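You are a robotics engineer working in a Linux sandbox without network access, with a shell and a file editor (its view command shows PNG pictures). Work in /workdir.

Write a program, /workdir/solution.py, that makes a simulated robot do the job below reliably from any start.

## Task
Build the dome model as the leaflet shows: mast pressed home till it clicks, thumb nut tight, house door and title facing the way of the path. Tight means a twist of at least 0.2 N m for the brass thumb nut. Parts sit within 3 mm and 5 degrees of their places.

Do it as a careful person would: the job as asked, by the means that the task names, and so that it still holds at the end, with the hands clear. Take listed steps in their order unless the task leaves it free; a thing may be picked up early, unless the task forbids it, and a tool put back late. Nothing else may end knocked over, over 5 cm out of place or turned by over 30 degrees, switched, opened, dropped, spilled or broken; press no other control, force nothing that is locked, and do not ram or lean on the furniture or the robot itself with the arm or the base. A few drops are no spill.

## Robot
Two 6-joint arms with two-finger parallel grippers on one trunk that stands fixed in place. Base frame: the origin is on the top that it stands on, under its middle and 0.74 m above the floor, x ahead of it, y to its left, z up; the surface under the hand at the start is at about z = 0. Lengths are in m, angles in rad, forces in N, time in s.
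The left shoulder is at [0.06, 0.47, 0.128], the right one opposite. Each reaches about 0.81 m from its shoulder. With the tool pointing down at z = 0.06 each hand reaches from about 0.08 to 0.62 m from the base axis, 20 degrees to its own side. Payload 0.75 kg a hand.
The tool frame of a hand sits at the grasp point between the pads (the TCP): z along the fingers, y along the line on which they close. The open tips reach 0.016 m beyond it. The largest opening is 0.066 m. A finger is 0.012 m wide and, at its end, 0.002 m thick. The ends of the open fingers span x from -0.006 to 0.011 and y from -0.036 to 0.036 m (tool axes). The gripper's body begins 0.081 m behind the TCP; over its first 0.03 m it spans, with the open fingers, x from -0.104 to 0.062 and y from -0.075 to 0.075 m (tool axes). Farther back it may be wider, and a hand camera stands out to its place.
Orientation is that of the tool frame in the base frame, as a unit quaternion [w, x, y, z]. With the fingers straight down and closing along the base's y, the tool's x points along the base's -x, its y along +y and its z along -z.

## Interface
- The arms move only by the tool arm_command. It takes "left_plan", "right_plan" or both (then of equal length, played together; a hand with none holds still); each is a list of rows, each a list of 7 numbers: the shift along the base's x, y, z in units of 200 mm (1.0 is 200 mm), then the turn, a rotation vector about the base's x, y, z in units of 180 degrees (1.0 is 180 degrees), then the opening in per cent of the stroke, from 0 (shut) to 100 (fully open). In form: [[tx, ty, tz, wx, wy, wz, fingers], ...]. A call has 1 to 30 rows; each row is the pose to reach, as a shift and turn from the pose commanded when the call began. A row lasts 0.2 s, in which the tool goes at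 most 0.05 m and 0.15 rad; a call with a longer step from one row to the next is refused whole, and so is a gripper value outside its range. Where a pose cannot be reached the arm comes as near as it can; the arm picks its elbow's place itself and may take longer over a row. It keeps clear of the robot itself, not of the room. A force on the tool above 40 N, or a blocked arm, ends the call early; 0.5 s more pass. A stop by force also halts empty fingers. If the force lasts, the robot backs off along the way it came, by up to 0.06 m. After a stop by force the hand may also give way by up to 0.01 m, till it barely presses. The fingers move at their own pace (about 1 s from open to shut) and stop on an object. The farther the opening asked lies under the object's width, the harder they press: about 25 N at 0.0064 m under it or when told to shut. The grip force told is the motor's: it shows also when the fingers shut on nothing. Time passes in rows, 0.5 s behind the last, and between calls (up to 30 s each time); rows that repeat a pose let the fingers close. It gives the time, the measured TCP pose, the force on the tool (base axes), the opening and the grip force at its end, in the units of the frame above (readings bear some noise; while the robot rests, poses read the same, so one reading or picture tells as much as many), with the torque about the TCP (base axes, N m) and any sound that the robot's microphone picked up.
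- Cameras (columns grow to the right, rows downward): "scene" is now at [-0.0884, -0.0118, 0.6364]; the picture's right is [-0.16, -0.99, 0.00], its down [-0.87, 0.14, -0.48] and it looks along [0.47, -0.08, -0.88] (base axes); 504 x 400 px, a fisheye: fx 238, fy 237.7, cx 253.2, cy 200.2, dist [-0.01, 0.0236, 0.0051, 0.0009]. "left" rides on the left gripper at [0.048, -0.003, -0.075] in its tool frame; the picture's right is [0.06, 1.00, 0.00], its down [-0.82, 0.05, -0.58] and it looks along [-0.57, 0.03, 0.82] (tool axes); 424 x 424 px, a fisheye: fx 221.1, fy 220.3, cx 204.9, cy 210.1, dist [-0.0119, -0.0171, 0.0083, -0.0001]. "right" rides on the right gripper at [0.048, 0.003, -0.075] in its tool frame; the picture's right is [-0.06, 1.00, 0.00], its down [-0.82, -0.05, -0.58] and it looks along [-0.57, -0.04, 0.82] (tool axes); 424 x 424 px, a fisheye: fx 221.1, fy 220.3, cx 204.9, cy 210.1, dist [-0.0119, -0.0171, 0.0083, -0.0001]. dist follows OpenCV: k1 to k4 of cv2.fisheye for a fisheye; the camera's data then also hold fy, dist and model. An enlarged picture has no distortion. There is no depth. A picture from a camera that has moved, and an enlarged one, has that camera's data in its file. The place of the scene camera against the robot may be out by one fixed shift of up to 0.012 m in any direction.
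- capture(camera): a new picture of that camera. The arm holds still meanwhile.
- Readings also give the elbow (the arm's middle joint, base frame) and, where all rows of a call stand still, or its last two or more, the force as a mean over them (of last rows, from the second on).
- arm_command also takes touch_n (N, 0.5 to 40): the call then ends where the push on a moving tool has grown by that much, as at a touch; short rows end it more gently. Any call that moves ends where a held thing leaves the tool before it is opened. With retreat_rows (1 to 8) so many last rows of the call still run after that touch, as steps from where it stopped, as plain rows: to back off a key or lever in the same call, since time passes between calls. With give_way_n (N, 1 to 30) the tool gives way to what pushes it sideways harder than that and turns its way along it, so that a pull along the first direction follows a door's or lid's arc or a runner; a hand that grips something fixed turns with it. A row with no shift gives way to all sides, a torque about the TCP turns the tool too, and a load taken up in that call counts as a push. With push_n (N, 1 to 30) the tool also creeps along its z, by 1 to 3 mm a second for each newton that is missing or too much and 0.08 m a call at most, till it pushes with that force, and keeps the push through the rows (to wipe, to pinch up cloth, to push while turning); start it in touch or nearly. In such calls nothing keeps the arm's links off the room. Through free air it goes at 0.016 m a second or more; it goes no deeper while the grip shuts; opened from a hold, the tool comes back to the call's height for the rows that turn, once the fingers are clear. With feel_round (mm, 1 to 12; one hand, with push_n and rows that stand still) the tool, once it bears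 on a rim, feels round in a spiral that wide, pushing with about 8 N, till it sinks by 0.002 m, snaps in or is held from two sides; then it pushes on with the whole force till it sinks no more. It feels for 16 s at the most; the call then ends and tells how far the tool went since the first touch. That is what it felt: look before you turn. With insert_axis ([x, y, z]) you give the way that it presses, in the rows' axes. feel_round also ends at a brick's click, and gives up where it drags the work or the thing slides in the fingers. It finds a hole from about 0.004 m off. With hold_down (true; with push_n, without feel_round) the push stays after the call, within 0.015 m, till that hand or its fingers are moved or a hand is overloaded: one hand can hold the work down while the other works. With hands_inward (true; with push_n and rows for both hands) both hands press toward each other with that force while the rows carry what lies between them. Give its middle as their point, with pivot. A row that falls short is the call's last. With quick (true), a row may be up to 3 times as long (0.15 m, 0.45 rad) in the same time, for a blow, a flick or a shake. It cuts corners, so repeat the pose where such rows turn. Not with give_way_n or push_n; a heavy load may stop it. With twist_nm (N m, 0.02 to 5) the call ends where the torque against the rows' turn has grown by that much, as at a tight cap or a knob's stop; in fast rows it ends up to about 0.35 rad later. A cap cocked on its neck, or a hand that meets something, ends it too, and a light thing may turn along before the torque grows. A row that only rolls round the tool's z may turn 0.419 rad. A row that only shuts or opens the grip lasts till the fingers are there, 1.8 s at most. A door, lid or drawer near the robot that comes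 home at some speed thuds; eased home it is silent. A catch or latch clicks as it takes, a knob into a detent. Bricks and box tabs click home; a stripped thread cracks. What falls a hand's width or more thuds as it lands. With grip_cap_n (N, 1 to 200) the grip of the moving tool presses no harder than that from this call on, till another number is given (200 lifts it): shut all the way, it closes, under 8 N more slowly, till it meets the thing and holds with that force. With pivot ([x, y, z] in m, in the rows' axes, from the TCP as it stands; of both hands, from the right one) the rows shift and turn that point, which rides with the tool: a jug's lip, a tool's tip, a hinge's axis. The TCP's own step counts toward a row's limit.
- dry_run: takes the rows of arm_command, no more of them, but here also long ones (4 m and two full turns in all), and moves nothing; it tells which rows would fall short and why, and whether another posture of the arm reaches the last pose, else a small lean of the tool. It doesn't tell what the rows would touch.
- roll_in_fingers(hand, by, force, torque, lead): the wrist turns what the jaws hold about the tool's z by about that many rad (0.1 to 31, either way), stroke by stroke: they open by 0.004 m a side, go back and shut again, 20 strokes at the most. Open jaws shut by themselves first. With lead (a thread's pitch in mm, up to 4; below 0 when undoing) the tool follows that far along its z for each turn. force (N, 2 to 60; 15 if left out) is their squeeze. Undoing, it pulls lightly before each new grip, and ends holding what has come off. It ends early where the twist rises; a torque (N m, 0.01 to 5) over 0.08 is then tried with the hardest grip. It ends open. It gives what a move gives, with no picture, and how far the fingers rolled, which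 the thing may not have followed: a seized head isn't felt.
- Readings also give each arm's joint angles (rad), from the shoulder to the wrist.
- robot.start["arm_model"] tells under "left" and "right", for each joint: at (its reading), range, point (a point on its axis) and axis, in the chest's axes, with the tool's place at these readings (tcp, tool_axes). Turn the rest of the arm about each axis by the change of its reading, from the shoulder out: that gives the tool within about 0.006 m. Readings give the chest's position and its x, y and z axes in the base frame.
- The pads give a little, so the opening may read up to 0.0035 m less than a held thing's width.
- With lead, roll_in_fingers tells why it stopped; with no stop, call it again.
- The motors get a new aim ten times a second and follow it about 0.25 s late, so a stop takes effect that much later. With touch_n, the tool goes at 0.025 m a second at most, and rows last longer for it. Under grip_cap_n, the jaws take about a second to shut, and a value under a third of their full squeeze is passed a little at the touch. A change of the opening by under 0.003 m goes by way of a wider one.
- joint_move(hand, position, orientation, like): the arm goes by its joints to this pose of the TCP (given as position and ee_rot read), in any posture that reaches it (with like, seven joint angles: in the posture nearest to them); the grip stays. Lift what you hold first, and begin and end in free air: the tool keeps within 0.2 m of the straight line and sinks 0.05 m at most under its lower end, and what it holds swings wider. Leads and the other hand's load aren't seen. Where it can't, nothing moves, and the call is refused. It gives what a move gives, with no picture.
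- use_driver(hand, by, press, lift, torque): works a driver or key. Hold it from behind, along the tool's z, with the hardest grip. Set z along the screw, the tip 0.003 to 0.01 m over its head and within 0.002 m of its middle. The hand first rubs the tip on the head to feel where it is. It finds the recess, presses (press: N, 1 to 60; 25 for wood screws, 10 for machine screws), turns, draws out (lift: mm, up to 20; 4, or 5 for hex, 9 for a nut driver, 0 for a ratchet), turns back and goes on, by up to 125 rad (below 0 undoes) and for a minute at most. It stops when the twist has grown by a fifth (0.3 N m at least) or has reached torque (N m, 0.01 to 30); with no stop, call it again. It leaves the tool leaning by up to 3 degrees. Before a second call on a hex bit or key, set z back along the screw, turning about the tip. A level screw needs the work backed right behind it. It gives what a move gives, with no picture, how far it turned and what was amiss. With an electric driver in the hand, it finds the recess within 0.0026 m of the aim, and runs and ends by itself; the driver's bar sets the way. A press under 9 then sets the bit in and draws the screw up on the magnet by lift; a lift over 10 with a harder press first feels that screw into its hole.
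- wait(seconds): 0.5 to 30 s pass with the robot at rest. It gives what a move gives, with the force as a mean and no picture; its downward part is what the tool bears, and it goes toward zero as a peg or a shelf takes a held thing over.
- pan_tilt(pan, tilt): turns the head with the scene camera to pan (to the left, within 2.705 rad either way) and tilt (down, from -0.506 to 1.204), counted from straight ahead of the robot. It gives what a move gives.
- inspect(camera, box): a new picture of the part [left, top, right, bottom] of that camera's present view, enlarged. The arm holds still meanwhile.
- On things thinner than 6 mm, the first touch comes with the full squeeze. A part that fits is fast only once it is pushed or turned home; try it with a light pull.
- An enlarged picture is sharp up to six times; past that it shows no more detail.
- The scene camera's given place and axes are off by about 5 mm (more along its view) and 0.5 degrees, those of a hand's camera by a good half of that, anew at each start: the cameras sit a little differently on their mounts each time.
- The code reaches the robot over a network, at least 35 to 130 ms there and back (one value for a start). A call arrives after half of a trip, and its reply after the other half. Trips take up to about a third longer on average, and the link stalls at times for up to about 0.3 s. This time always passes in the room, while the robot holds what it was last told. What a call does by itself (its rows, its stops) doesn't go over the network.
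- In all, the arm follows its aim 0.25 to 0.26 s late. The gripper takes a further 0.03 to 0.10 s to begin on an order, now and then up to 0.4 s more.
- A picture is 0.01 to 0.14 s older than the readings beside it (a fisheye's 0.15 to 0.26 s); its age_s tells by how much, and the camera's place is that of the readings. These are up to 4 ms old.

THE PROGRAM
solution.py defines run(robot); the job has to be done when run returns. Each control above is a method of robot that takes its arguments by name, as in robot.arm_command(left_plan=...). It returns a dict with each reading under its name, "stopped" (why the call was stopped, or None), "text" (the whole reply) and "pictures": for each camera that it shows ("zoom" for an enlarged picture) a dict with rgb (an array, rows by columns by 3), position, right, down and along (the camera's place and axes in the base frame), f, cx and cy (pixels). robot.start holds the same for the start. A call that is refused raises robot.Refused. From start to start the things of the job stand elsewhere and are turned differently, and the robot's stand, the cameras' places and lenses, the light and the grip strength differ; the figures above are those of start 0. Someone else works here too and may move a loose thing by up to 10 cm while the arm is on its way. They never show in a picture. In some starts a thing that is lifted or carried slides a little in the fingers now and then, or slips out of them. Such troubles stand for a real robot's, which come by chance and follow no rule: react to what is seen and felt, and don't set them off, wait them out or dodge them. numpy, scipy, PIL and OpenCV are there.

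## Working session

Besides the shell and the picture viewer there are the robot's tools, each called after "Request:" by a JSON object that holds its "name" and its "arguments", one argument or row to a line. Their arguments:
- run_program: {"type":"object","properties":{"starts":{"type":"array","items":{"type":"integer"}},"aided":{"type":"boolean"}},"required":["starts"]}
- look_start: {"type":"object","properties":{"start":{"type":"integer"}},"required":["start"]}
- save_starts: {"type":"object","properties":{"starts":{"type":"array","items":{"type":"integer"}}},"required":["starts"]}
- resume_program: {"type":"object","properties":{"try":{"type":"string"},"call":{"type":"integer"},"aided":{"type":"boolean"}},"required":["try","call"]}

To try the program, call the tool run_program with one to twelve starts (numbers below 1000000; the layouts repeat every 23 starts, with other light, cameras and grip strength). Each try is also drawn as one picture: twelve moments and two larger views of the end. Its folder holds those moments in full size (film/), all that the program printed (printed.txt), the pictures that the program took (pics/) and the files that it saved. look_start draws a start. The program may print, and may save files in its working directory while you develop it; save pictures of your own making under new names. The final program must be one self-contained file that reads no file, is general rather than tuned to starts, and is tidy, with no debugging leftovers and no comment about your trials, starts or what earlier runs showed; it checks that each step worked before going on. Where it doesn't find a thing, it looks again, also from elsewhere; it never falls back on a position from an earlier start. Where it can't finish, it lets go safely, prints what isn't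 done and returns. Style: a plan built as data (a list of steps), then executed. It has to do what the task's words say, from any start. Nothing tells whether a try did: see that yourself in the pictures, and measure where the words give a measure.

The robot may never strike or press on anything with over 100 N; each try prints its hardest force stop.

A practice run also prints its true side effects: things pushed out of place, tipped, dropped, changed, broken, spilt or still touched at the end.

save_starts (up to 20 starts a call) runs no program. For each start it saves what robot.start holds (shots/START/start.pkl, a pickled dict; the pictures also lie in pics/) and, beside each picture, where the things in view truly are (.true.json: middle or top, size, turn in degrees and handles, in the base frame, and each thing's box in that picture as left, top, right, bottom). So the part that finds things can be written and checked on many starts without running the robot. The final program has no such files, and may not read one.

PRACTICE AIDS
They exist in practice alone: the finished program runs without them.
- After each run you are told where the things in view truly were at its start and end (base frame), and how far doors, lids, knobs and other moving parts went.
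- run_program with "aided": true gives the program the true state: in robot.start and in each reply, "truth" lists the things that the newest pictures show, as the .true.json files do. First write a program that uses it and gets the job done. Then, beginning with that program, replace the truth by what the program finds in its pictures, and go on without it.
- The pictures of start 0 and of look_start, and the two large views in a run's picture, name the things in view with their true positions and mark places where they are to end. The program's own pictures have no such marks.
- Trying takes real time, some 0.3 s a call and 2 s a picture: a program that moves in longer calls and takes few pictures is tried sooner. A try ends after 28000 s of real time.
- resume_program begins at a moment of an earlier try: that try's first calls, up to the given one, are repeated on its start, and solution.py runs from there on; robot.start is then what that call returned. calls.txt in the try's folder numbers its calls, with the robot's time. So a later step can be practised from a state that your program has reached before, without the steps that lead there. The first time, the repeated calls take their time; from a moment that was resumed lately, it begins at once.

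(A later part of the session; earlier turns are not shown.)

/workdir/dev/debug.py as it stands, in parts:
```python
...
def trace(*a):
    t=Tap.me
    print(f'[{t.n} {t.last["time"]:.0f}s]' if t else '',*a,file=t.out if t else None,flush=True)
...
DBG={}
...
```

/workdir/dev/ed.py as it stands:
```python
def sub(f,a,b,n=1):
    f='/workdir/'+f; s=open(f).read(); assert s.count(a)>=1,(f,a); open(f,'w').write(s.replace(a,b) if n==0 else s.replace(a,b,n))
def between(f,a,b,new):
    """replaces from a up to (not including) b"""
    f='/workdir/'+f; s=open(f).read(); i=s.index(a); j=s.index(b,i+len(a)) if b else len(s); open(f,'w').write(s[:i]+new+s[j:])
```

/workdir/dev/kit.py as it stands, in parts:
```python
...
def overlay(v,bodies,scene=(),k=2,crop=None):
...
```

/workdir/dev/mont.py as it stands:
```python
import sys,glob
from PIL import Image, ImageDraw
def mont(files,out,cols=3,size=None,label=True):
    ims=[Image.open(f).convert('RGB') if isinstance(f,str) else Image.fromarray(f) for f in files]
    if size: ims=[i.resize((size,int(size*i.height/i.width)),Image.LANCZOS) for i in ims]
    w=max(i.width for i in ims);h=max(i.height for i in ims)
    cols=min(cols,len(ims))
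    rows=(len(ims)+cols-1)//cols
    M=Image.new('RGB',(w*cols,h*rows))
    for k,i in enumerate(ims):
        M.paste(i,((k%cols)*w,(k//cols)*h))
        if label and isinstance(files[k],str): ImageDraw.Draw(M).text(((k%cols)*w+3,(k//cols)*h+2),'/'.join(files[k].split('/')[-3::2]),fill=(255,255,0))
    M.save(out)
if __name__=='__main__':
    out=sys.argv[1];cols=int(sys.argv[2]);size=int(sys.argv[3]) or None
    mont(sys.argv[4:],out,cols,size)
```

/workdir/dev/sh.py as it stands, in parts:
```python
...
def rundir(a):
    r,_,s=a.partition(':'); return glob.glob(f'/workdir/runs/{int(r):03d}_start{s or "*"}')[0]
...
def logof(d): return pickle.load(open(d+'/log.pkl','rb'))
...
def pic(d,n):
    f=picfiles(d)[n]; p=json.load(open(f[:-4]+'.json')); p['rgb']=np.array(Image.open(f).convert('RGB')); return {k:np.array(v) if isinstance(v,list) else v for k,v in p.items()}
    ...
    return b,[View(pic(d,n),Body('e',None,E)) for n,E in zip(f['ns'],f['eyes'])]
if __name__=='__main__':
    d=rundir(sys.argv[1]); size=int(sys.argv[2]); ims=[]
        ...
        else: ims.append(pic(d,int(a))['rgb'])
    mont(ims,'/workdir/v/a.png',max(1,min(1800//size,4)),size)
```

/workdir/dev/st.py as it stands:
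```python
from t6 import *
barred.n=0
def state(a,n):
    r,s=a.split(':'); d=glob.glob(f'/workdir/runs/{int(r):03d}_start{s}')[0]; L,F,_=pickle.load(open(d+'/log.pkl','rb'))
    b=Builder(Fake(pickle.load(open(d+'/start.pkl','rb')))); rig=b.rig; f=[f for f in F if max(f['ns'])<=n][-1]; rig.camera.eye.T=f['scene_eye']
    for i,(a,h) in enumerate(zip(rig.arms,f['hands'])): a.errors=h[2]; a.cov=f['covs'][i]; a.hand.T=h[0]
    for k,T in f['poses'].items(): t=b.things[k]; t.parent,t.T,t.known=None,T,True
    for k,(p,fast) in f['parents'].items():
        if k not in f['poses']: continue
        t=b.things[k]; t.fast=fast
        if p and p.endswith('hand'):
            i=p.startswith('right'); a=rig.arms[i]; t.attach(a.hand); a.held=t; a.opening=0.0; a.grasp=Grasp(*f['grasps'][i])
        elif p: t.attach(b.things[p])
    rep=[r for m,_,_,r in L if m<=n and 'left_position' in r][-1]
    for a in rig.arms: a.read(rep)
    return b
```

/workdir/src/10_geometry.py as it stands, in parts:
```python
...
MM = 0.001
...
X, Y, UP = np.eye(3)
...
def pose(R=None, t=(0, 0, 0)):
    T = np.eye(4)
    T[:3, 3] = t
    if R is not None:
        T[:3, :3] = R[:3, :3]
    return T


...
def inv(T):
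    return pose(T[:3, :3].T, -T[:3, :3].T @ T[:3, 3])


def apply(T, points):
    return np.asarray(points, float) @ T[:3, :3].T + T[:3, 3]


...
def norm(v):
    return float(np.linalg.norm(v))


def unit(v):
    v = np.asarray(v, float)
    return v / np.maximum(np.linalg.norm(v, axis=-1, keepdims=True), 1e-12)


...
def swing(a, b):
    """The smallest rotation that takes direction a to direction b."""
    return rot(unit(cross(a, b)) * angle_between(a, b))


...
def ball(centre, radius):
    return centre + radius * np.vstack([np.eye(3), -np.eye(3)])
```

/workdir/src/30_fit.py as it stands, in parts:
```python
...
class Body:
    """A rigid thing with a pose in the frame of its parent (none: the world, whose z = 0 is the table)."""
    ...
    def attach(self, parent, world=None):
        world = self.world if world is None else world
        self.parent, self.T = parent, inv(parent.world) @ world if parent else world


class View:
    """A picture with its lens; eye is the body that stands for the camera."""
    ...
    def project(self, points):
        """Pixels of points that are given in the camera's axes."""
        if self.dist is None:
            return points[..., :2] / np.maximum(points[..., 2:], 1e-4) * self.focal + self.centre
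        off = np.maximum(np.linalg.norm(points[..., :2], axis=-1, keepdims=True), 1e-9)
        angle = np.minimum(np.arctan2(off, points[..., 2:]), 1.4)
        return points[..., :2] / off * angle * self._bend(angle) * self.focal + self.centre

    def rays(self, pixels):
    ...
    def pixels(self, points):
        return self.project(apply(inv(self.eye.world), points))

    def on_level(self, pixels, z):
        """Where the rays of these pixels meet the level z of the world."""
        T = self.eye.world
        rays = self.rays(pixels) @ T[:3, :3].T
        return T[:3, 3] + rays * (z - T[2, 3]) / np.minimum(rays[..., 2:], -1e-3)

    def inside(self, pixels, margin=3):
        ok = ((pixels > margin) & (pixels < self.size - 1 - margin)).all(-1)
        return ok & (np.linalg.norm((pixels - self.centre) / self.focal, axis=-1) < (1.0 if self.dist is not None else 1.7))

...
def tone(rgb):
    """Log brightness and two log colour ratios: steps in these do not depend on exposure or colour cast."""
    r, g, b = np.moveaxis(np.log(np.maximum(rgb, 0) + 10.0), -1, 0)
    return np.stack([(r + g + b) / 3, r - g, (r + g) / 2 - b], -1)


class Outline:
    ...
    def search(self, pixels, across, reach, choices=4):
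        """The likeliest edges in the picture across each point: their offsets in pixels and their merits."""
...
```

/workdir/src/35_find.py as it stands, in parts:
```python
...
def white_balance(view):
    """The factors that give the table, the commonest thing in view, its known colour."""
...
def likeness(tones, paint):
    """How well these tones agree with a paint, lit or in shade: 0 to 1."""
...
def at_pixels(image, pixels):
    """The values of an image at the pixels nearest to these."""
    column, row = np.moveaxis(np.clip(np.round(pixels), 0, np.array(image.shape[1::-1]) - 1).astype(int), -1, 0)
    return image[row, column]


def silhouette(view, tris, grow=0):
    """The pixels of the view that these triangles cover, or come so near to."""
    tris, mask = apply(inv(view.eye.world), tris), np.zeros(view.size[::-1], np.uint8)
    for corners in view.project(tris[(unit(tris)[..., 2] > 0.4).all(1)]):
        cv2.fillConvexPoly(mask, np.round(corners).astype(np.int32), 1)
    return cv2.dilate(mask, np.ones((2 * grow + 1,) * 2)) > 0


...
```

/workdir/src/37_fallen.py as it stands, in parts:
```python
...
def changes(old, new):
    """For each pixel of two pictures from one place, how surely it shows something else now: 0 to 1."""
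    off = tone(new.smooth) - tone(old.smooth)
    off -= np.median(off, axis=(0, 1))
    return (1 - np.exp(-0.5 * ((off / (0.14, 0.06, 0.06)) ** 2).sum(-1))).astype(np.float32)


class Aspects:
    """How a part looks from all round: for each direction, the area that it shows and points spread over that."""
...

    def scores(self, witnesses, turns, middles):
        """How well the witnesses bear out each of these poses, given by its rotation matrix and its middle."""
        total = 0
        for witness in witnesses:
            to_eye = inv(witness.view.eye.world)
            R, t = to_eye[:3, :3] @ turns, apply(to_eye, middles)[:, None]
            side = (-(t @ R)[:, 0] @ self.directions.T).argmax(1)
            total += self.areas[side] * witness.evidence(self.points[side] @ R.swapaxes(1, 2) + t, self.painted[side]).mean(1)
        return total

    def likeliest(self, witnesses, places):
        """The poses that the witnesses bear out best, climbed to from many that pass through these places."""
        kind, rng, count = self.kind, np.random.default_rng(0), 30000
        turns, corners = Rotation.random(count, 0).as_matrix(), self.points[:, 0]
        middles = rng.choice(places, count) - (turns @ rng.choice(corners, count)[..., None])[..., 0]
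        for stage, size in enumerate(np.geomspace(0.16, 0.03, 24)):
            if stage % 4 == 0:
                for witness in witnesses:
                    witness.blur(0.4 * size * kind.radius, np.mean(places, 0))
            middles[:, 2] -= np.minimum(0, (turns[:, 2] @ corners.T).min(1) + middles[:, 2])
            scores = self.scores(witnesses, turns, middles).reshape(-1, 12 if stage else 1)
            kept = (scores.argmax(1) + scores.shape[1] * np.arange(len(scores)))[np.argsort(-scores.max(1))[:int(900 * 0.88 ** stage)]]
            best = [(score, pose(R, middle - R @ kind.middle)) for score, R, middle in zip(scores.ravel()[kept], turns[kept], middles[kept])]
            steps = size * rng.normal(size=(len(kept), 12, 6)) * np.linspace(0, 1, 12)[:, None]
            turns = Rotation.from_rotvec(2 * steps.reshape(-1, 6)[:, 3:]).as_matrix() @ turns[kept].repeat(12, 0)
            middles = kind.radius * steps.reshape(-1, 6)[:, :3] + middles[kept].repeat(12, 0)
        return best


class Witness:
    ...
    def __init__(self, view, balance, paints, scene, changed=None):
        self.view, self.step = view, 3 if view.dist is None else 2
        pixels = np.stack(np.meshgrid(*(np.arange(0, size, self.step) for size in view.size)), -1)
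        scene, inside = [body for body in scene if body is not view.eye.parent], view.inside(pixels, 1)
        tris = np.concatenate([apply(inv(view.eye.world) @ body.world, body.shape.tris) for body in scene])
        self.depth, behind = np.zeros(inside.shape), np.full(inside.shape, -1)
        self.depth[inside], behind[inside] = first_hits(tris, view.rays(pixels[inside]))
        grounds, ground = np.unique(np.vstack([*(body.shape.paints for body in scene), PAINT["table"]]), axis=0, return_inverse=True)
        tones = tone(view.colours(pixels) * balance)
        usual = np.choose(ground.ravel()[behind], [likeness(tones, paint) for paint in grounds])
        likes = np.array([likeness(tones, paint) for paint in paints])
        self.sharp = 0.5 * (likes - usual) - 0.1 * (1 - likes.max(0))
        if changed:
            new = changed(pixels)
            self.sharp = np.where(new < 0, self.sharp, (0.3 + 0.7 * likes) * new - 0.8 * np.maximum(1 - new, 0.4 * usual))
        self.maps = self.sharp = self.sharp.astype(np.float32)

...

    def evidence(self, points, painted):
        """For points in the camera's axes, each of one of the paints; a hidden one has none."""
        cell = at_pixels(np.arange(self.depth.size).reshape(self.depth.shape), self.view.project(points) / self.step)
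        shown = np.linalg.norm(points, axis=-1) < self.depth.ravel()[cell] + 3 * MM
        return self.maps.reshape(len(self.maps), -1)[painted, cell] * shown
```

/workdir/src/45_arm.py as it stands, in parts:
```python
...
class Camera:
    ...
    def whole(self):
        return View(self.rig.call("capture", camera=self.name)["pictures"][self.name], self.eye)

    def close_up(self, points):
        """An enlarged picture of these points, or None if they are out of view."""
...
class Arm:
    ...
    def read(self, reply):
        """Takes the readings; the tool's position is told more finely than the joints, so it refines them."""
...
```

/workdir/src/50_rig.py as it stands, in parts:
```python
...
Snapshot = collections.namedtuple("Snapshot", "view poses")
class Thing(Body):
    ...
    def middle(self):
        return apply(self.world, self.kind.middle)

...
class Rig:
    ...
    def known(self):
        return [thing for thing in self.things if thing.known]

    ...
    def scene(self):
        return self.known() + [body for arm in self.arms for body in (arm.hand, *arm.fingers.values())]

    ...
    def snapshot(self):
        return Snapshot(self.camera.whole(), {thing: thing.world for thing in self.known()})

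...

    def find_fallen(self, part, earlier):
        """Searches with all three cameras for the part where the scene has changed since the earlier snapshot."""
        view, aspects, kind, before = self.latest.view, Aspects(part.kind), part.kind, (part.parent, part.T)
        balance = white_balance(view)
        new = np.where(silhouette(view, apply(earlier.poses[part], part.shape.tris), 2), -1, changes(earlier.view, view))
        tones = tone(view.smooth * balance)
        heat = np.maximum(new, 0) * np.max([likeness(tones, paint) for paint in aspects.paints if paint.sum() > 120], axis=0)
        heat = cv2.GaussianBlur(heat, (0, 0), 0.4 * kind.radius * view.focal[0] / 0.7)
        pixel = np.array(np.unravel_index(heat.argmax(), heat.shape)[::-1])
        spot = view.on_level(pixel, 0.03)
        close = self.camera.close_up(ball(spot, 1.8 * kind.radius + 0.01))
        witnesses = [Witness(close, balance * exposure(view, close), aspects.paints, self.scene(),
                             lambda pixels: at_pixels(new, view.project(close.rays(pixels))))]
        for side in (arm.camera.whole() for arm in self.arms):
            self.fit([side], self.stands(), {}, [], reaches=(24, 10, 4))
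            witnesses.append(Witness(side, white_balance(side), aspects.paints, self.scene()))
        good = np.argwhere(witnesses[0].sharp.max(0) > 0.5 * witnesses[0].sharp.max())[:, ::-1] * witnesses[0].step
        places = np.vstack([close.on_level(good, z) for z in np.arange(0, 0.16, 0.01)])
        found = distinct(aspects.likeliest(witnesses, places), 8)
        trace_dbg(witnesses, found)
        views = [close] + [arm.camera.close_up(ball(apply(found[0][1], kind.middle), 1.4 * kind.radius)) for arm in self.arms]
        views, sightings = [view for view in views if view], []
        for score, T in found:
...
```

Request:
{"name": "run_program", "arguments": {
  "starts": [0,11,13,15,18,19,21],
  "aided": true
}}

```text
start 0: the program ran to its end; ended at 453 s after 477 calls; force stops 0; side effects: none; picture: runs/029_start0/film.png
truly, at the start (base frame, m): site board middle [0.285, -0.021, 0.018], turned -173.0 degrees; plywood rib middle [0.159, 0.22, 0.074], turned -92.0 degrees; plywood rib middle [0.193, 0.219, 0.074], turned -92.0 degrees; plywood rib middle [0.227, 0.218, 0.074], turned -92.0 degrees; plywood rib middle [0.261, 0.217, 0.074], turned -92.0 degrees; plywood rib middle [0.295, 0.216, 0.074], turned -92.0 degrees; plywood rib middle [0.329, 0.214, 0.074], turned -92.0 degrees; plywood rib middle [0.363, 0.213, 0.074], turned -92.0 degrees; plywood rib middle [0.397, 0.212, 0.074], turned -92.0 degrees; green model tree middle [0.232, 0.434, 0.038], turned 17.0 degrees; green model tree middle [0.061, 0.242, 0.038], turned 51.0 degrees; red model tree middle [0.486, 0.427, 0.038], turned 133.0 degrees; title plate middle [0.2, 0.335, 0.026], turned -90.0 degrees; model house middle [0.263, -0.48, 0.023],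 turned -171.0 degrees; crown hub middle [0.112, -0.226, 0.009], turned 94.0 degrees; clamp disc middle [0.215, -0.22, 0.004], turned -76.0 degrees
truly, at the end (base frame, m): site board middle [0.285, -0.021, 0.018], turned -173.0 degrees; plywood rib middle [0.177, 0.21, 0.009], turned -90.0 degrees; plywood rib middle [0.192, 0.219, 0.074], turned -92.0 degrees; plywood rib middle [0.261, 0.147, 0.073], turned -84.0 degrees; plywood rib middle [0.26, 0.217, 0.074], turned -94.0 degrees; plywood rib middle [0.332, 0.065, 0.029], turned -138.0 degrees; plywood rib middle [0.354, 0.052, 0.032], turned -15.0 degrees; plywood rib middle [0.362, 0.214, 0.074], turned -92.0 degrees; plywood rib middle [0.396, 0.213, 0.074], turned -92.0 degrees; green model tree middle [0.232, 0.434, 0.038], turned 17.0 degrees; green model tree middle [0.061, 0.242, 0.038], turned 51.0 degrees; red model tree middle [0.391, 0.285, 0.016], turned -103.0 degrees; title plate middle [0.2, 0.335, 0.026], turned -90.0 degrees; model house middle [0.293, -0.482, 0.023], turned -177.0 degrees; crown hub middle [0.141, -0.154, 0.025], turned 120.0 degrees; clamp disc middle [0.235, -0.182, 0.015], turned -10.0 degrees

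start 11: the program ran to its end; ended at 260 s after 237 calls; force stops 0; side effects: none; picture: runs/029_start11/film.png
truly, at the start (base frame, m): site board middle [0.32, -0.076, 0.018], turned 176.0 degrees; plywood rib middle [0.245, 0.163, 0.074], turned -80.0 degrees; plywood rib middle [0.278, 0.169, 0.074], turned -80.0 degrees; plywood rib middle [0.312, 0.175, 0.074], turned -80.0 degrees; plywood rib middle [0.345, 0.181, 0.074], turned -80.0 degrees; plywood rib middle [0.379, 0.187, 0.074], turned -80.0 degrees; plywood rib middle [0.412, 0.193, 0.074], turned -80.0 degrees; plywood rib middle [0.445, 0.199, 0.074], turned -80.0 degrees; plywood rib middle [0.479, 0.205, 0.074], turned -80.0 degrees; green model tree middle [0.209, 0.342, 0.038], turned 44.0 degrees; green model tree middle [0.301, 0.421, 0.038], turned 85.0 degrees; red model tree middle [0.531, 0.398, 0.038], turned 46.0 degrees; title plate middle [0.297, 0.317, 0.026], turned -89.0 degrees; model house middle [0.299, -0.344, 0.023], turned -92.0 degrees; crown hub middle [0.335, -0.533, 0.009], turned 45.0 degrees; clamp disc middle [0.258, -0.421, 0.004], turned -107.0 degrees
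truly, at the end (base frame, m): site board middle [0.32, -0.076, 0.018], turned 176.0 degrees; plywood rib middle [0.235, 0.161, 0.082], turned -85.0 degrees; plywood rib middle [0.277, 0.168, 0.074], turned -80.0 degrees; plywood rib middle [0.348, 0.031, 0.019], turned -73.0 degrees; plywood rib middle [0.359, 0.123, 0.023], turned -76.0 degrees; plywood rib middle [0.378, 0.186, 0.074], turned -80.0 degrees; plywood rib middle [0.411, 0.192, 0.074], turned -80.0 degrees; plywood rib middle [0.445, 0.198, 0.074], turned -80.0 degrees; plywood rib middle [0.401, 0.026, 0.023], turned -72.0 degrees; green model tree middle [0.209, 0.342, 0.038], turned 44.0 degrees; green model tree middle [0.301, 0.421, 0.038], turned 85.0 degrees; red model tree middle [0.531, 0.398, 0.038], turned 46.0 degrees; title plate middle [0.294, 0.32, 0.019], turned -92.0 degrees; model house middle [0.299, -0.344, 0.023], turned -92.0 degrees; crown hub middle [0.335, -0.533, 0.009], turned 45.0 degrees; clamp disc middle [0.258, -0.421, 0.004], turned -107.0 degrees
AttributeError: 'NoneType' object has no attribute 'size'

start 13: the program ran to its end; ended at 534 s after 503 calls; force stops 0; side effects: site tree on the floor; picture: runs/029_start13/film.png
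truly, at the start (base frame, m): site board middle [0.297, -0.057, 0.018], turned -90.0 degrees; plywood rib middle [0.275, 0.221, 0.074], turned -95.0 degrees; plywood rib middle [0.309, 0.218, 0.074], turned -95.0 degrees; plywood rib middle [0.342, 0.215, 0.074], turned -95.0 degrees; plywood rib middle [0.376, 0.212, 0.074], turned -95.0 degrees; plywood rib middle [0.41, 0.208, 0.074], turned -95.0 degrees; plywood rib middle [0.444, 0.205, 0.074], turned -95.0 degrees; plywood rib middle [0.478, 0.202, 0.074], turned -95.0 degrees; plywood rib middle [0.512, 0.199, 0.074], turned -95.0 degrees; green model tree middle [0.163, 0.148, 0.038], turned 95.0 degrees; green model tree middle [0.147, 0.31, 0.038], turned 119.0 degrees; red model tree middle [0.492, 0.411, 0.038], turned -18.0 degrees; title plate middle [0.255, 0.336, 0.026], turned -91.0 degrees; model house middle [0.201, -0.48, 0.023], turned -31.0 degrees; crown hub middle [0.138, -0.269, 0.009], turned 114.0 degrees; clamp disc middle [0.279, -0.425, 0.004], turned -167.0 degrees
truly, at the end (base frame, m): site board middle [0.297, -0.057, 0.018], turned -90.0 degrees; plywood rib middle [0.275, 0.222, 0.074], turned -95.0 degrees; plywood rib middle [0.302, 0.22, 0.083], turned -96.0 degrees; plywood rib middle [0.343, 0.216, 0.074], turned -95.0 degrees; plywood rib middle [0.376, 0.212, 0.074], turned -95.0 degrees; plywood rib middle [0.412, 0.192, 0.072], turned -95.0 degrees; plywood rib middle [0.427, 0.197, 0.009], turned -94.0 degrees; plywood rib middle [0.477, 0.203, 0.075], turned -95.0 degrees; plywood rib middle [0.48, 0.149, 0.065], turned -91.0 degrees; green model tree middle [0.163, 0.148, 0.038], turned 95.0 degrees; green model tree middle [0.147, 0.31, 0.038], turned 119.0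 degrees; title plate middle [0.251, 0.334, 0.019], turned -97.0 degrees; model house middle [0.347, -0.427, 0.022], turned -128.0 degrees; crown hub middle [0.2, -0.169, 0.034], turned 130.0 degrees; clamp disc middle [0.322, -0.328, 0.004], turned -145.0 degrees; teal hoop middle [0.348, -0.103, 0.034], turned -72.0 degrees

start 15: the program ran to its end; ended at 521 s after 579 calls; force stops 0; side effects: site tree on the floor; picture: runs/029_start15/film.png
truly, at the start (base frame, m): site board middle [0.239, 0.015, 0.018], turned -93.0 degrees; plywood rib middle [0.177, 0.259, 0.074], turned -92.0 degrees; plywood rib middle [0.211, 0.258, 0.074], turned -92.0 degrees; plywood rib middle [0.245, 0.257, 0.074], turned -92.0 degrees; plywood rib middle [0.279, 0.256, 0.074], turned -92.0 degrees; plywood rib middle [0.313, 0.254, 0.074], turned -92.0 degrees; plywood rib middle [0.347, 0.253, 0.074], turned -92.0 degrees; plywood rib middle [0.381, 0.252, 0.074], turned -92.0 degrees; plywood rib middle [0.414, 0.251, 0.074], turned -92.0 degrees; green model tree middle [0.443, 0.372, 0.047], turned 49.0 degrees; green model tree middle [0.454, 0.04, 0.038], turned 54.0 degrees; red model tree middle [0.245, 0.521, 0.038], turned -70.0 degrees; title plate middle [0.267, 0.387, 0.026], turned -86.0 degrees; model house middle [0.337, -0.425, 0.023], turned 37.0 degrees; crown hub middle [0.239, -0.357, 0.009], turned -8.0 degrees; clamp disc middle [0.213, -0.23, 0.004], turned 7.0 degrees
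truly, at the end (base frame, m): site board middle [0.239, 0.015, 0.018], turned -93.0 degrees; plywood rib middle [0.191, 0.25, 0.009], turned -89.0 degrees; plywood rib middle [0.21, 0.258, 0.074], turned -92.0 degrees; plywood rib middle [0.244, 0.257, 0.074], turned -92.0 degrees; plywood rib middle [0.278, 0.257, 0.074], turned -92.0 degrees; plywood rib middle [0.283, 0.051, 0.023], turned -131.0 degrees; plywood rib middle [0.353, 0.244, 0.009], turned -88.0 degrees; plywood rib middle [0.249, 0.005, 0.029], turned -63.0 degrees; plywood rib middle [0.414, 0.253, 0.074], turned -92.0 degrees; green model tree middle [0.442, 0.372, 0.047], turned 49.0 degrees; green model tree middle [0.454, 0.04, 0.038], turned 54.0 degrees; title plate middle [0.179, 0.471, 0.002], turned -21.0 degrees; model house middle [0.368, -0.3, 0.023], turned 105.0 degrees; crown hub middle [0.239, -0.357, 0.009], turned -8.0 degrees; clamp disc middle [0.241, -0.16, 0.004], turned 21.0 degrees; teal hoop middle [0.269, -0.018, 0.041], turned -60.0 degrees

start 18: the program ran to its end; ended at 483 s after 526 calls; force stops 0; side effects: none; picture: runs/029_start18/film.png
truly, at the start (base frame, m): site board middle [0.299, -0.001, 0.018], turned -90.0 degrees; plywood rib middle [0.208, 0.276, 0.074], turned -100.0 degrees; plywood rib middle [0.241, 0.27, 0.074], turned -100.0 degrees; plywood rib middle [0.275, 0.264, 0.074], turned -100.0 degrees; plywood rib middle [0.308, 0.258, 0.074], turned -100.0 degrees; plywood rib middle [0.342, 0.252, 0.074], turned -100.0 degrees; plywood rib middle [0.375, 0.245, 0.074], turned -100.0 degrees; plywood rib middle [0.408, 0.239, 0.074], turned -100.0 degrees; plywood rib middle [0.442, 0.233, 0.074], turned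 -100.0 degrees; green model tree middle [0.542, 0.302, 0.038], turned -74.0 degrees; green model tree middle [0.443, 0.457, 0.038], turned 92.0 degrees; red model tree middle [0.541, 0.437, 0.038], turned -4.0 degrees; title plate middle [0.241, 0.386, 0.026], turned -90.0 degrees; model house middle [0.211, -0.369, 0.023], turned -174.0 degrees; crown hub middle [0.491, -0.074, 0.009], turned 180.0 degrees; clamp disc middle [0.116, -0.229, 0.004], turned -140.0 degrees
truly, at the end (base frame, m): site board middle [0.299, -0.001, 0.018], turned -90.0 degrees; plywood rib middle [0.173, 0.342, 0.003], turned -159.0 degrees; plywood rib middle [0.241, 0.27, 0.074], turned -100.0 degrees; plywood rib middle [0.274, 0.264, 0.074], turned -100.0 degrees; plywood rib middle [0.326, 0.244, 0.009], turned -99.0 degrees; plywood rib middle [0.365, 0.105, 0.019], turned -81.0 degrees; plywood rib middle [0.303, 0.06, 0.029], turned -72.0 degrees; plywood rib middle [0.408, 0.24, 0.074], turned -100.0 degrees; plywood rib middle [0.441, 0.234, 0.074], turned -100.0 degrees; green model tree middle [0.542, 0.302, 0.038], turned -74.0 degrees; green model tree middle [0.443, 0.457, 0.038], turned 92.0 degrees; red model tree middle [0.531, 0.433, 0.038], turned -2.0 degrees; title plate middle [0.218, 0.388, 0.009], turned -87.0 degrees; model house middle [0.211, -0.369, 0.023], turned -174.0 degrees; crown hub middle [0.488, -0.06, 0.009], turned -171.0 degrees; clamp disc middle [0.129, -0.199, 0.004], turned -146.0 degrees

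start 19: the program ran to its end; ended at 463 s after 507 calls; force stops 0; side effects: none; picture: runs/029_start19/film.png
truly, at the start (base frame, m): site board middle [0.354, 0.045, 0.018], turned -180.0 degrees; plywood rib middle [0.254, 0.257, 0.074], turned -90.0 degrees; plywood rib middle [0.288, 0.257, 0.074], turned -90.0 degrees; plywood rib middle [0.322, 0.257, 0.074], turned -90.0 degrees; plywood rib middle [0.356, 0.257, 0.074], turned -90.0 degrees; plywood rib middle [0.39, 0.257, 0.074], turned -90.0 degrees; plywood rib middle [0.424, 0.256, 0.074], turned -90.0 degrees; plywood rib middle [0.458, 0.256, 0.074], turned -90.0 degrees; plywood rib middle [0.492, 0.256, 0.074], turned -90.0 degrees; green model tree middle [0.317, 0.501, 0.038], turned 111.0 degrees; green model tree middle [0.523, 0.464, 0.038], turned 156.0 degrees; red model tree middle [0.467, 0.359, 0.047], turned 143.0 degrees; title plate middle [0.274, 0.378, 0.026], turned -87.0 degrees; model house middle [0.273, -0.149, 0.023], turned 177.0 degrees; crown hub middle [0.161, -0.267, 0.009], turned -70.0 degrees; clamp disc middle [0.226, -0.41, 0.004], turned -149.0 degrees
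truly, at the end (base frame, m): site board middle [0.354, 0.045, 0.018], turned -180.0 degrees; plywood rib middle [0.274, 0.237, 0.06], turned -90.0 degrees; plywood rib middle [0.288, 0.257, 0.074], turned -90.0 degrees; plywood rib middle [0.352, 0.176, 0.023], turned -83.0 degrees; plywood rib middle [0.356, 0.257, 0.074], turned -90.0 degrees; plywood rib middle [0.39, 0.257, 0.074], turned -90.0 degrees; plywood rib middle [0.424, 0.257, 0.074], turned -91.0 degrees; plywood rib middle [0.35, 0.045, 0.029], turned -67.0 degrees; plywood rib middle [0.411, 0.191, 0.026], turned -49.0 degrees; green model tree middle [0.317, 0.501, 0.038], turned 111.0 degrees; green model tree middle [0.523, 0.464, 0.038], turned 156.0 degrees; red model tree middle [0.409, 0.469, 0.017], turned -64.0 degrees; title plate middle [0.227, 0.371, 0.03], turned -178.0 degrees; model house middle [0.273, -0.149, 0.023], turned 177.0 degrees; crown hub middle [0.22, -0.123, 0.009], turned -135.0 degrees; clamp disc middle [0.226, -0.41, 0.004], turned -149.0 degrees

start 21: the program ran to its end; ended at 473 s after 487 calls; force stops 0; side effects: none; picture: runs/029_start21/film.png
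truly, at the start (base frame, m): site board middle [0.216, -0.027, 0.018], turned -90.0 degrees; plywood rib middle [0.201, 0.206, 0.074], turned -90.0 degrees; plywood rib middle [0.235, 0.207, 0.074], turned -90.0 degrees; plywood rib middle [0.269, 0.207, 0.074], turned -90.0 degrees; plywood rib middle [0.303, 0.207, 0.074], turned -90.0 degrees; plywood rib middle [0.337, 0.207, 0.074], turned -90.0 degrees; plywood rib middle [0.371, 0.207, 0.074], turned -90.0 degrees; plywood rib middle [0.405, 0.207, 0.074], turned -90.0 degrees; plywood rib middle [0.439, 0.207, 0.074], turned -90.0 degrees; green model tree middle [0.234, 0.418, 0.038], turned 52.0 degrees; green model tree middle [0.075, 0.224, 0.038], turned 145.0 degrees; red model tree middle [0.496, 0.326, 0.038], turned 177.0 degrees; title plate middle [0.2, 0.335, 0.026], turned -90.0 degrees; model house middle [0.024, -0.182, 0.023], turned -23.0 degrees; crown hub middle [0.252, -0.473, 0.009], turned -1.0 degrees; clamp disc middle [0.042, -0.302, 0.004], turned -9.0 degrees
truly, at the end (base frame, m): site board middle [0.216, -0.027, 0.018], turned -90.0 degrees; plywood rib middle [0.2, 0.207, 0.074], turned -90.0 degrees; plywood rib middle [0.234, 0.207, 0.074], turned -90.0 degrees; plywood rib middle [0.268, 0.207, 0.074], turned -90.0 degrees; plywood rib middle [0.302, 0.207, 0.074], turned -90.0 degrees; plywood rib middle [0.331, 0.204, 0.013], turned -140.0 degrees; plywood rib middle [0.269, 0.022, 0.032], turned -129.0 degrees; plywood rib middle [0.371, 0.167, 0.018], turned -135.0 degrees; plywood rib middle [0.373, 0.208, 0.024], turned -115.0 degrees; green model tree middle [0.234, 0.418, 0.038], turned 52.0 degrees; green model tree middle [0.075, 0.224, 0.038], turned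 145.0 degrees; red model tree middle [0.466, 0.281, 0.017], turned -172.0 degrees; title plate middle [0.2, 0.335, 0.026], turned -90.0 degrees; model house middle [0.04, -0.148, 0.023], turned -39.0 degrees; crown hub middle [0.307, -0.438, 0.009], turned 14.0 degrees; clamp disc middle [0.042, -0.302, 0.004], turned -9.0 degrees
```

```bash
cd /workdir && cat > dev/dr.py <<'E'
"""dr.py RUN: drop results against the truth"""
import sys,glob,pickle,re,numpy as np
for d in sorted(glob.glob(f'/workdir/runs/{int(sys.argv[1]):03d}_start*')):
    out=d.split('start')[-1]+':'; sup=[]
    for l in open(d+'/trace.txt'):
        t=l.split('] ',1)[-1].strip()
        if t.startswith('fallen'): sup.append(float(re.search(r'(\d\.\d\d)/',t)[1]))
        elif t.startswith('DROP moved'): out+=' (moved '+t[11:]+')'
        elif t.startswith('DROP'):
            m=re.match(r'DROP (.*?) (\d+) row (\d+) \[.*?\] (\w+) \[(.*?)\] \[(.*?)\] (\S+)',t)
            out+=f' | {m[1]}@{m[2]} {max(sup):.2f} z{float(m[5].split()[2]):.0f} c{m[7]}' if m else ' '+t; sup=[]
        elif t.startswith('TROUBLE'): out+=' | !'+t[8:50]
    print(out)
E
python3 dev/dr.py 29
```

```text
0: | rib 1@56 0.87 z10 c5.2 | rib 6@99 0.90 z29 c2.3 | rib 3@141 0.91 z73 c1.2 | rib 5@182 0.75 z33 cinf (moved rib 6) | !title no grasp takes the title to its plac | mast@248 0.79 z78 c0.1 | house@292 0.81 z24 c0.1 | ring@334 0.93 z30 c0.0 | hub@376 0.68 z26 c0.4 | red tree@420 0.70 z19 cinf | disc@462 0.83 z16 c0.3
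11: | rib 8@56 0.88 z24 c3.4 | rib 1@102 0.89 z83 c1.1 | rib 3@145 0.82 z20 c2.6 | rib 4@190 0.87 z23 c4.2
13: | rib 2@57 0.91 z83 c2.1 | rib 5@98 0.41 z118 c-1 | rib 6@139 0.76 z10 c4.6 | rib 8@181 0.94 z67 c1.9 | title@223 0.73 z12 cinf | mast@267 0.89 z13 c1.6 | house@317 0.87 z23 c4.3 | disc@360 0.80 z5 c0.6 | red tree@402 0.35 z195 c-1 | hub@445 0.61 z36 c0.2 | ring@488 0.90 z35 c0.0
15: | rib 6@53 0.87 z13 c7.2 | rib 5@97 0.56 z129 c-1 | rib 1@140 0.91 z11 cinf | rib 7@184 0.85 z29 c1.3 | title@227 0.63 z3 cinf | mast@270 0.44 z170 c-1 | red tree@315 0.49 z116 c-1 | ring@357 0.86 z43 c0.0 | nut@455 0.83 z10 c2.3 | disc@516 0.75 z6 c0.5 | house@564 0.63 z23 c0.3
18: | rib 6@57 0.88 z29 c2.2 | rib 5@97 0.82 z20 c3.4 | rib 4@139 0.93 z10 c4.4 | rib 1@182 0.94 z11 cinf | title@275 0.84 z13 cinf (moved rib 1) | mast@317 0.59 z200 c-1 | ring@360 0.92 z27 c0.0 | hub@405 0.58 z78 c-1 | red tree@447 0.29 z100 c-1 | !nut no grasp takes the nut to its place | disc@511 0.80 z6 c0.5
19: | rib 8@54 0.88 z78 c1.1 | rib 1@95 0.91 z60 c2.6 | rib 3@136 0.89 z24 c3.7 | rib 7@181 0.86 z28 c2.6 (moved rib 8) | title@228 0.63 z32 cinf | mast@281 0.92 z8 c2.8 | hub@324 0.78 z10 c1.4 | red tree@366 0.82 z20 c1.9 | !house the house faces the other way | nut@447 0.88 z8 c0.7 | ring@492 0.89 z47 c0.0
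21: | rib 6@56 0.80 z47 c5.2 | rib 8@98 0.38 z129 c-1 | rib 7@140 0.83 z16 cinf | rib 5@180 0.62 z11 cinf (moved rib 7) | !title no grasp takes the title to its plac | mast@253 0.75 z78 c0.1 | house@297 0.80 z25 c0.1 | hub@343 0.78 z16 c0.2 | ring@385 0.93 z8 c0.3 | red tree@430 0.78 z20 cinf | nut@474 0.53 z68 c-1
```

```bash
cd /workdir/dev && cat > t13.py <<'E'
"""t13.py [-v] [-p] RUN:START:n1 ... | RUN : replay of find_fallen"""
from st import *
from sh import pic,rundir,logof
import kit
def cases(run):
    for d in sorted(glob.glob(f'/workdir/runs/{run:03d}_start*')):
        for f in logof(d)[1]:
            if 'drop' in f: yield f"{run}:{d.split('start')[-1]}:{f['drop']['n1']}"
def crop(whole,points):
    px=whole.pixels(points); mid=(px.min(0)+px.max(0))/2
    if not whole.inside(mid,10): return None
    half=np.clip(np.ptp(px,axis=0).max()/2,whole.size[0]/12,130); ray=whole.rays(mid); R=swing(UP,ray); f=126/np.tan(half/whole.focal[0])
    g=np.stack(np.meshgrid(np.arange(252.),np.arange(252.)),-1); r=unit(np.dstack([(g-125.5)/f,np.ones((252,252))]))@R.T
    uv=whole.project(r).astype(np.float32); return View(dict(rgb=cv2.remap(whole.rgb,uv[...,0],uv[...,1],cv2.INTER_CUBIC),f=f,cx=125.5,cy=125.5),Body('e',None,pose(R),whole.eye))
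def setup(c):
    r,s,n=c.split(':'); a=f'{r}:{s}'; d=rundir(a); L,F,_=logof(d); D=[f['drop'] for f in F if 'drop' in f and f['drop']['n1']==int(n)][0]
    b=state(a,D['n2']); rig=b.rig; P=b.things[D['name']]; P.known=False; P.attach(None,D['at'])
    for arm in rig.arms: arm.held=None
    rig.latest=Snapshot(View(pic(d,D['n1']),rig.camera.eye),{}); E=Snapshot(View(pic(d,D['n0']),rig.camera.eye),{P:D['old']})
    for cam in (rig.camera,*(x.camera for x in rig.arms)):
        ns=[(m,nm) for m,nm,k,_ in L if D['n1']<=m<=D['n2']+0 and k.get('camera')==cam.name]
        w=[View(pic(d,m),cam.eye) for m,nm in ns if nm=='capture']; z=[View(pic(d,m),cam.eye) for m,nm in ns if nm=='inspect']
        if not w: continue
        def cu(P_,w=w[0],z=z):
            for v in z:
                if v.inside(v.pixels((P_-P_.mean(0))*.45+P_.mean(0)),5).all(): return v
            return crop(w,P_)
        cam.whole=lambda w=w[0]:w; cam.close_up=cu
    tr=[t for m,_,_,r_ in L if m==D['n1'] for t in r_['truth']]; tr0=[t for m,_,_,r_ in L if m==D['n0'] for t in r_['truth']]
    new=[t for t in tr if D['name'].split()[0] in t['name'].replace('hoop','ring') and all(norm(np.subtract(t['centre'],u['centre']))>.004 for u in tr0 if u['name']==t['name'])]
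    return b,P,E,D,new
if __name__=='__main__':
    args=[a for a in sys.argv[1:] if a[0]!='-']; cs=[c for a in args for c in ([a] if ':' in a else cases(int(a)))]; ims=[]; out=''
    if '-v' not in sys.argv: kit.trace=lambda *a:0
    sup=[]; _t=kit.trace
    def tr(*a):
        if a[0]=='fallen': sup.append(float(a[4].split('/')[0]))
        _t(*a)
    kit.trace=tr
    for c in cs:
        b,P,E,D,new=setup(c); sup.clear(); ok=b.rig.find_fallen(P,E); mid=P.middle
        e=min([norm((mid-t['centre'])[:2]-[0,0]) for t in new],default=np.nan); ez=min([abs(mid[2]-t['centre'][2]) for t in new],default=np.nan)
        same=D['ok'] and ok and norm(mid-apply(D['T'],P.kind.middle))<.004
        out+=f" | {c[3:]} {P.name[:5]} {max(sup,default=0):.2f}"+('' if ok else ' NO')+(f' e{e*1000:.0f},{ez*1000:.0f}' if ok and new else '')+(' new' if ok and not same else '')
        if '-p' in sys.argv:
            W,found=DBG['last']
            if not ok: P.attach(None,found[0][1])
            ims+=[np.dstack([np.clip(128+160*W[0].sharp.max(0),0,255)]*3).astype(np.uint8),overlay(W[0].view,[P],b.rig.scene())]
    print(out)
    if ims: mont(ims,'/workdir/v/a.png',4 if len(ims)<=12 else 6,390 if len(ims)<=12 else 290)
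E
python3 t13.py -p 29:13:98 29:15:97 29:21:98 29:15:270 29:18:317 29:18:405 29:18:447 29:21:474 29:13:402
```

```text
 | 13:98 rib 5 0.31 NO | 15:97 rib 5 0.49 NO | 21:98 rib 8 0.38 NO | 15:270 mast 0.40 NO | 18:317 mast 0.59 NO | 18:405 hub 0.59 NO | 18:447 red t 0.30 NO | 21:474 nut 0.42 NO | 13:402 red t 0.35 NO
```

View /workdir/v/a.png

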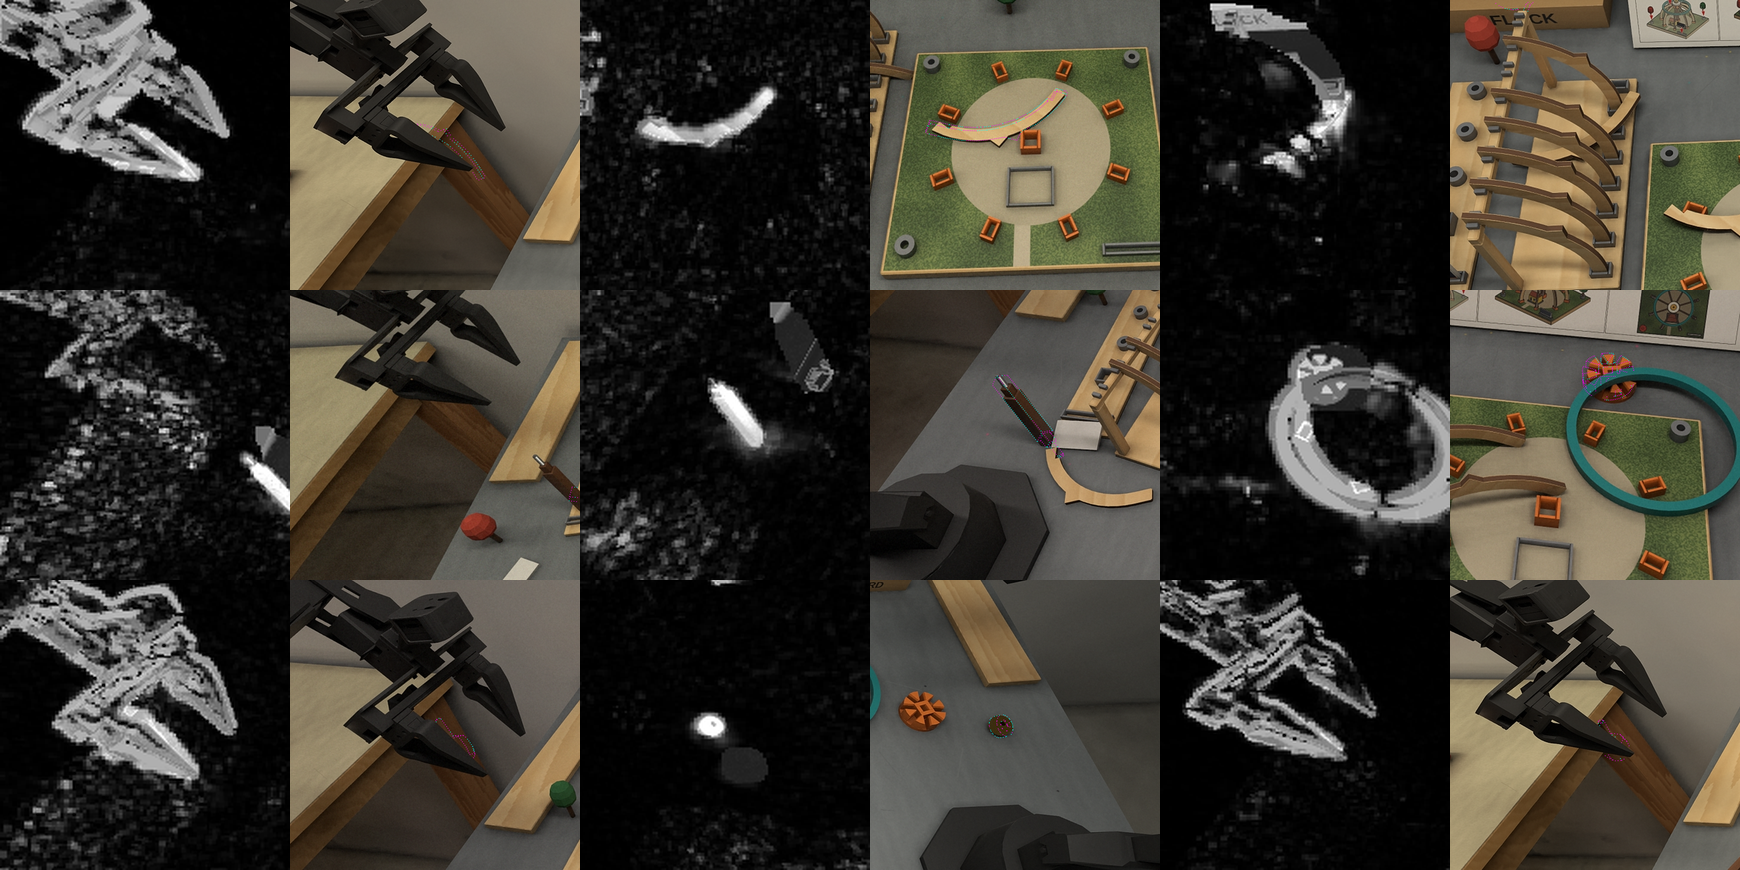

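```bash
cd /workdir && python3 - <<'E'
import sys; sys.path.insert(0,'/workdir/dev')
from ed import *
f='src/37_fallen.py'
between(f,'    def scores(self','    def likeliest','''    def scores(self, witnesses, turns, middles):
        """How well the witnesses bear out each of these poses, given by its rotation matrix and its middle.

        A pose in which the first witness shows the part floating clear of everything loses by that.
        """
        total = 0
        for witness in witnesses:
            to_eye = inv(witness.view.eye.world)
            R, t = to_eye[:3, :3] @ turns, apply(to_eye, middles)[:, None]
            side = (-(t @ R)[:, 0] @ self.directions.T).argmax(1)
            evidence, free = witness.evidence(self.points[side] @ R.swapaxes(1, 2) + t, self.painted[side])
            total += self.areas[side] * (evidence * (free > -3 * MM)).mean(1)
            total -= 8 * np.maximum(0, free.min(1) - 12 * MM) * (witness is witnesses[0])
        return total

''')
between(f,'    def evidence(self',None,'''    def evidence(self, points, painted):
        """For points in the camera's axes, each of one of the paints; also how much room is free behind each."""
        cell = at_pixels(np.arange(self.depth.size).reshape(self.depth.shape), self.view.project(points) / self.step)
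        return self.maps.reshape(len(self.maps), -1)[painted, cell], self.depth.ravel()[cell] - np.linalg.norm(points, axis=-1)
''')
sub(f,'''        grounds, ground =''','''        self.depth = np.minimum(self.depth, np.linalg.norm(view.on_level(pixels, 0) - view.eye.at, axis=-1))
        grounds, ground =''')
f='src/50_rig.py'
sub(f,'''        return Snapshot(self.camera.whole(), {thing: thing.world for thing in self.known()})''','''        return Snapshot(self.camera.whole(), {body: body.world for body in self.scene()})''')
between(f,'    def find_fallen(','        witnesses = [','''    def find_fallen(self, part, earlier):
        """Searches with all three cameras for the part where the scene has changed since the earlier snapshot."""
        view, aspects, kind, before = self.latest.view, Aspects(part.kind), part.kind, (part.parent, part.T)
        balance, new = white_balance(view), changes(earlier.view, view)
        new[silhouette(view, apply(earlier.poses[part], part.shape.tris), 2)] = -1
        for body, shot in itertools.product(set(self.scene()) - set(self.things), (earlier, self.latest)):
            new[silhouette(view, apply(shot.poses[body], body.shape.tris), 10)] = -1
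        ground = view.on_level(np.indices(view.size).T, 0.03)
        heat = np.max([likeness(tone(view.smooth * balance), paint) for paint in aspects.paints if paint.sum() > 120], axis=0)
        heat *= np.maximum(new - 0.3, 0) * np.exp(-np.linalg.norm((ground - part.middle)[..., :2], axis=-1) / 0.3)
        spot = ground.reshape(-1, 3)[cv2.GaussianBlur(heat, (0, 0), 0.4 * kind.radius * view.focal[0] / 0.7).argmax()]
        close = self.camera.close_up(ball(spot, 1.8 * kind.radius + 0.01))
        if not close:
            return False
''')
sub('dev/t13.py',"rig.latest=Snapshot(View(pic(d,D['n1']),rig.camera.eye),{}); E=Snapshot(View(pic(d,D['n0']),rig.camera.eye),{P:D['old']})",
"""H={}
    for m in (D['n0'],D['n1']):
        for arm in rig.arms: arm.read([r_ for k,_,_,r_ in L if k<=m and 'left_position' in r_][-1])
        H[m]={x:x.world for x in rig.scene()}
    rig.latest=Snapshot(View(pic(d,D['n1']),rig.camera.eye),H[D['n1']]); E=Snapshot(View(pic(d,D['n0']),rig.camera.eye),{**H[D['n0']],P:D['old']})""")
E
cd dev; (python3 t13.py 29:13:98 29:15:97 29:21:98 29:15:270 29:18:317 29:18:405 29:18:447 29:21:474 29:13:402 29:15:315 -p)
```

```text
Traceback (most recent call last):
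  File "/workdir/dev/t13.py", line 45, in <module>
    b,P,E,D,new=setup(c); sup.clear(); ok=b.rig.find_fallen(P,E); mid=P.middle
                                          ~~~~~~~~~~~~~~~~~^^^^^
  File "/workdir/src/50_rig.py", line 277, in find_fallen
    found = distinct(aspects.likeliest(witnesses, places), 8)
                     ~~~~~~~~~~~~~~~~~^^^^^^^^^^^^^^^^^^^
  File "/workdir/src/37_fallen.py", line 47, in likeliest
    middles = rng.choice(places, count) - (turns @ rng.choice(corners, count)[..., None])[..., 0]
              ~~~~~~~~~~^^^^^^^^^^^^^^^
  File "numpy/random/_generator.pyx", line 869, in numpy.random._generator.Generator.choice
ValueError: a cannot be empty unless no samples are taken
```

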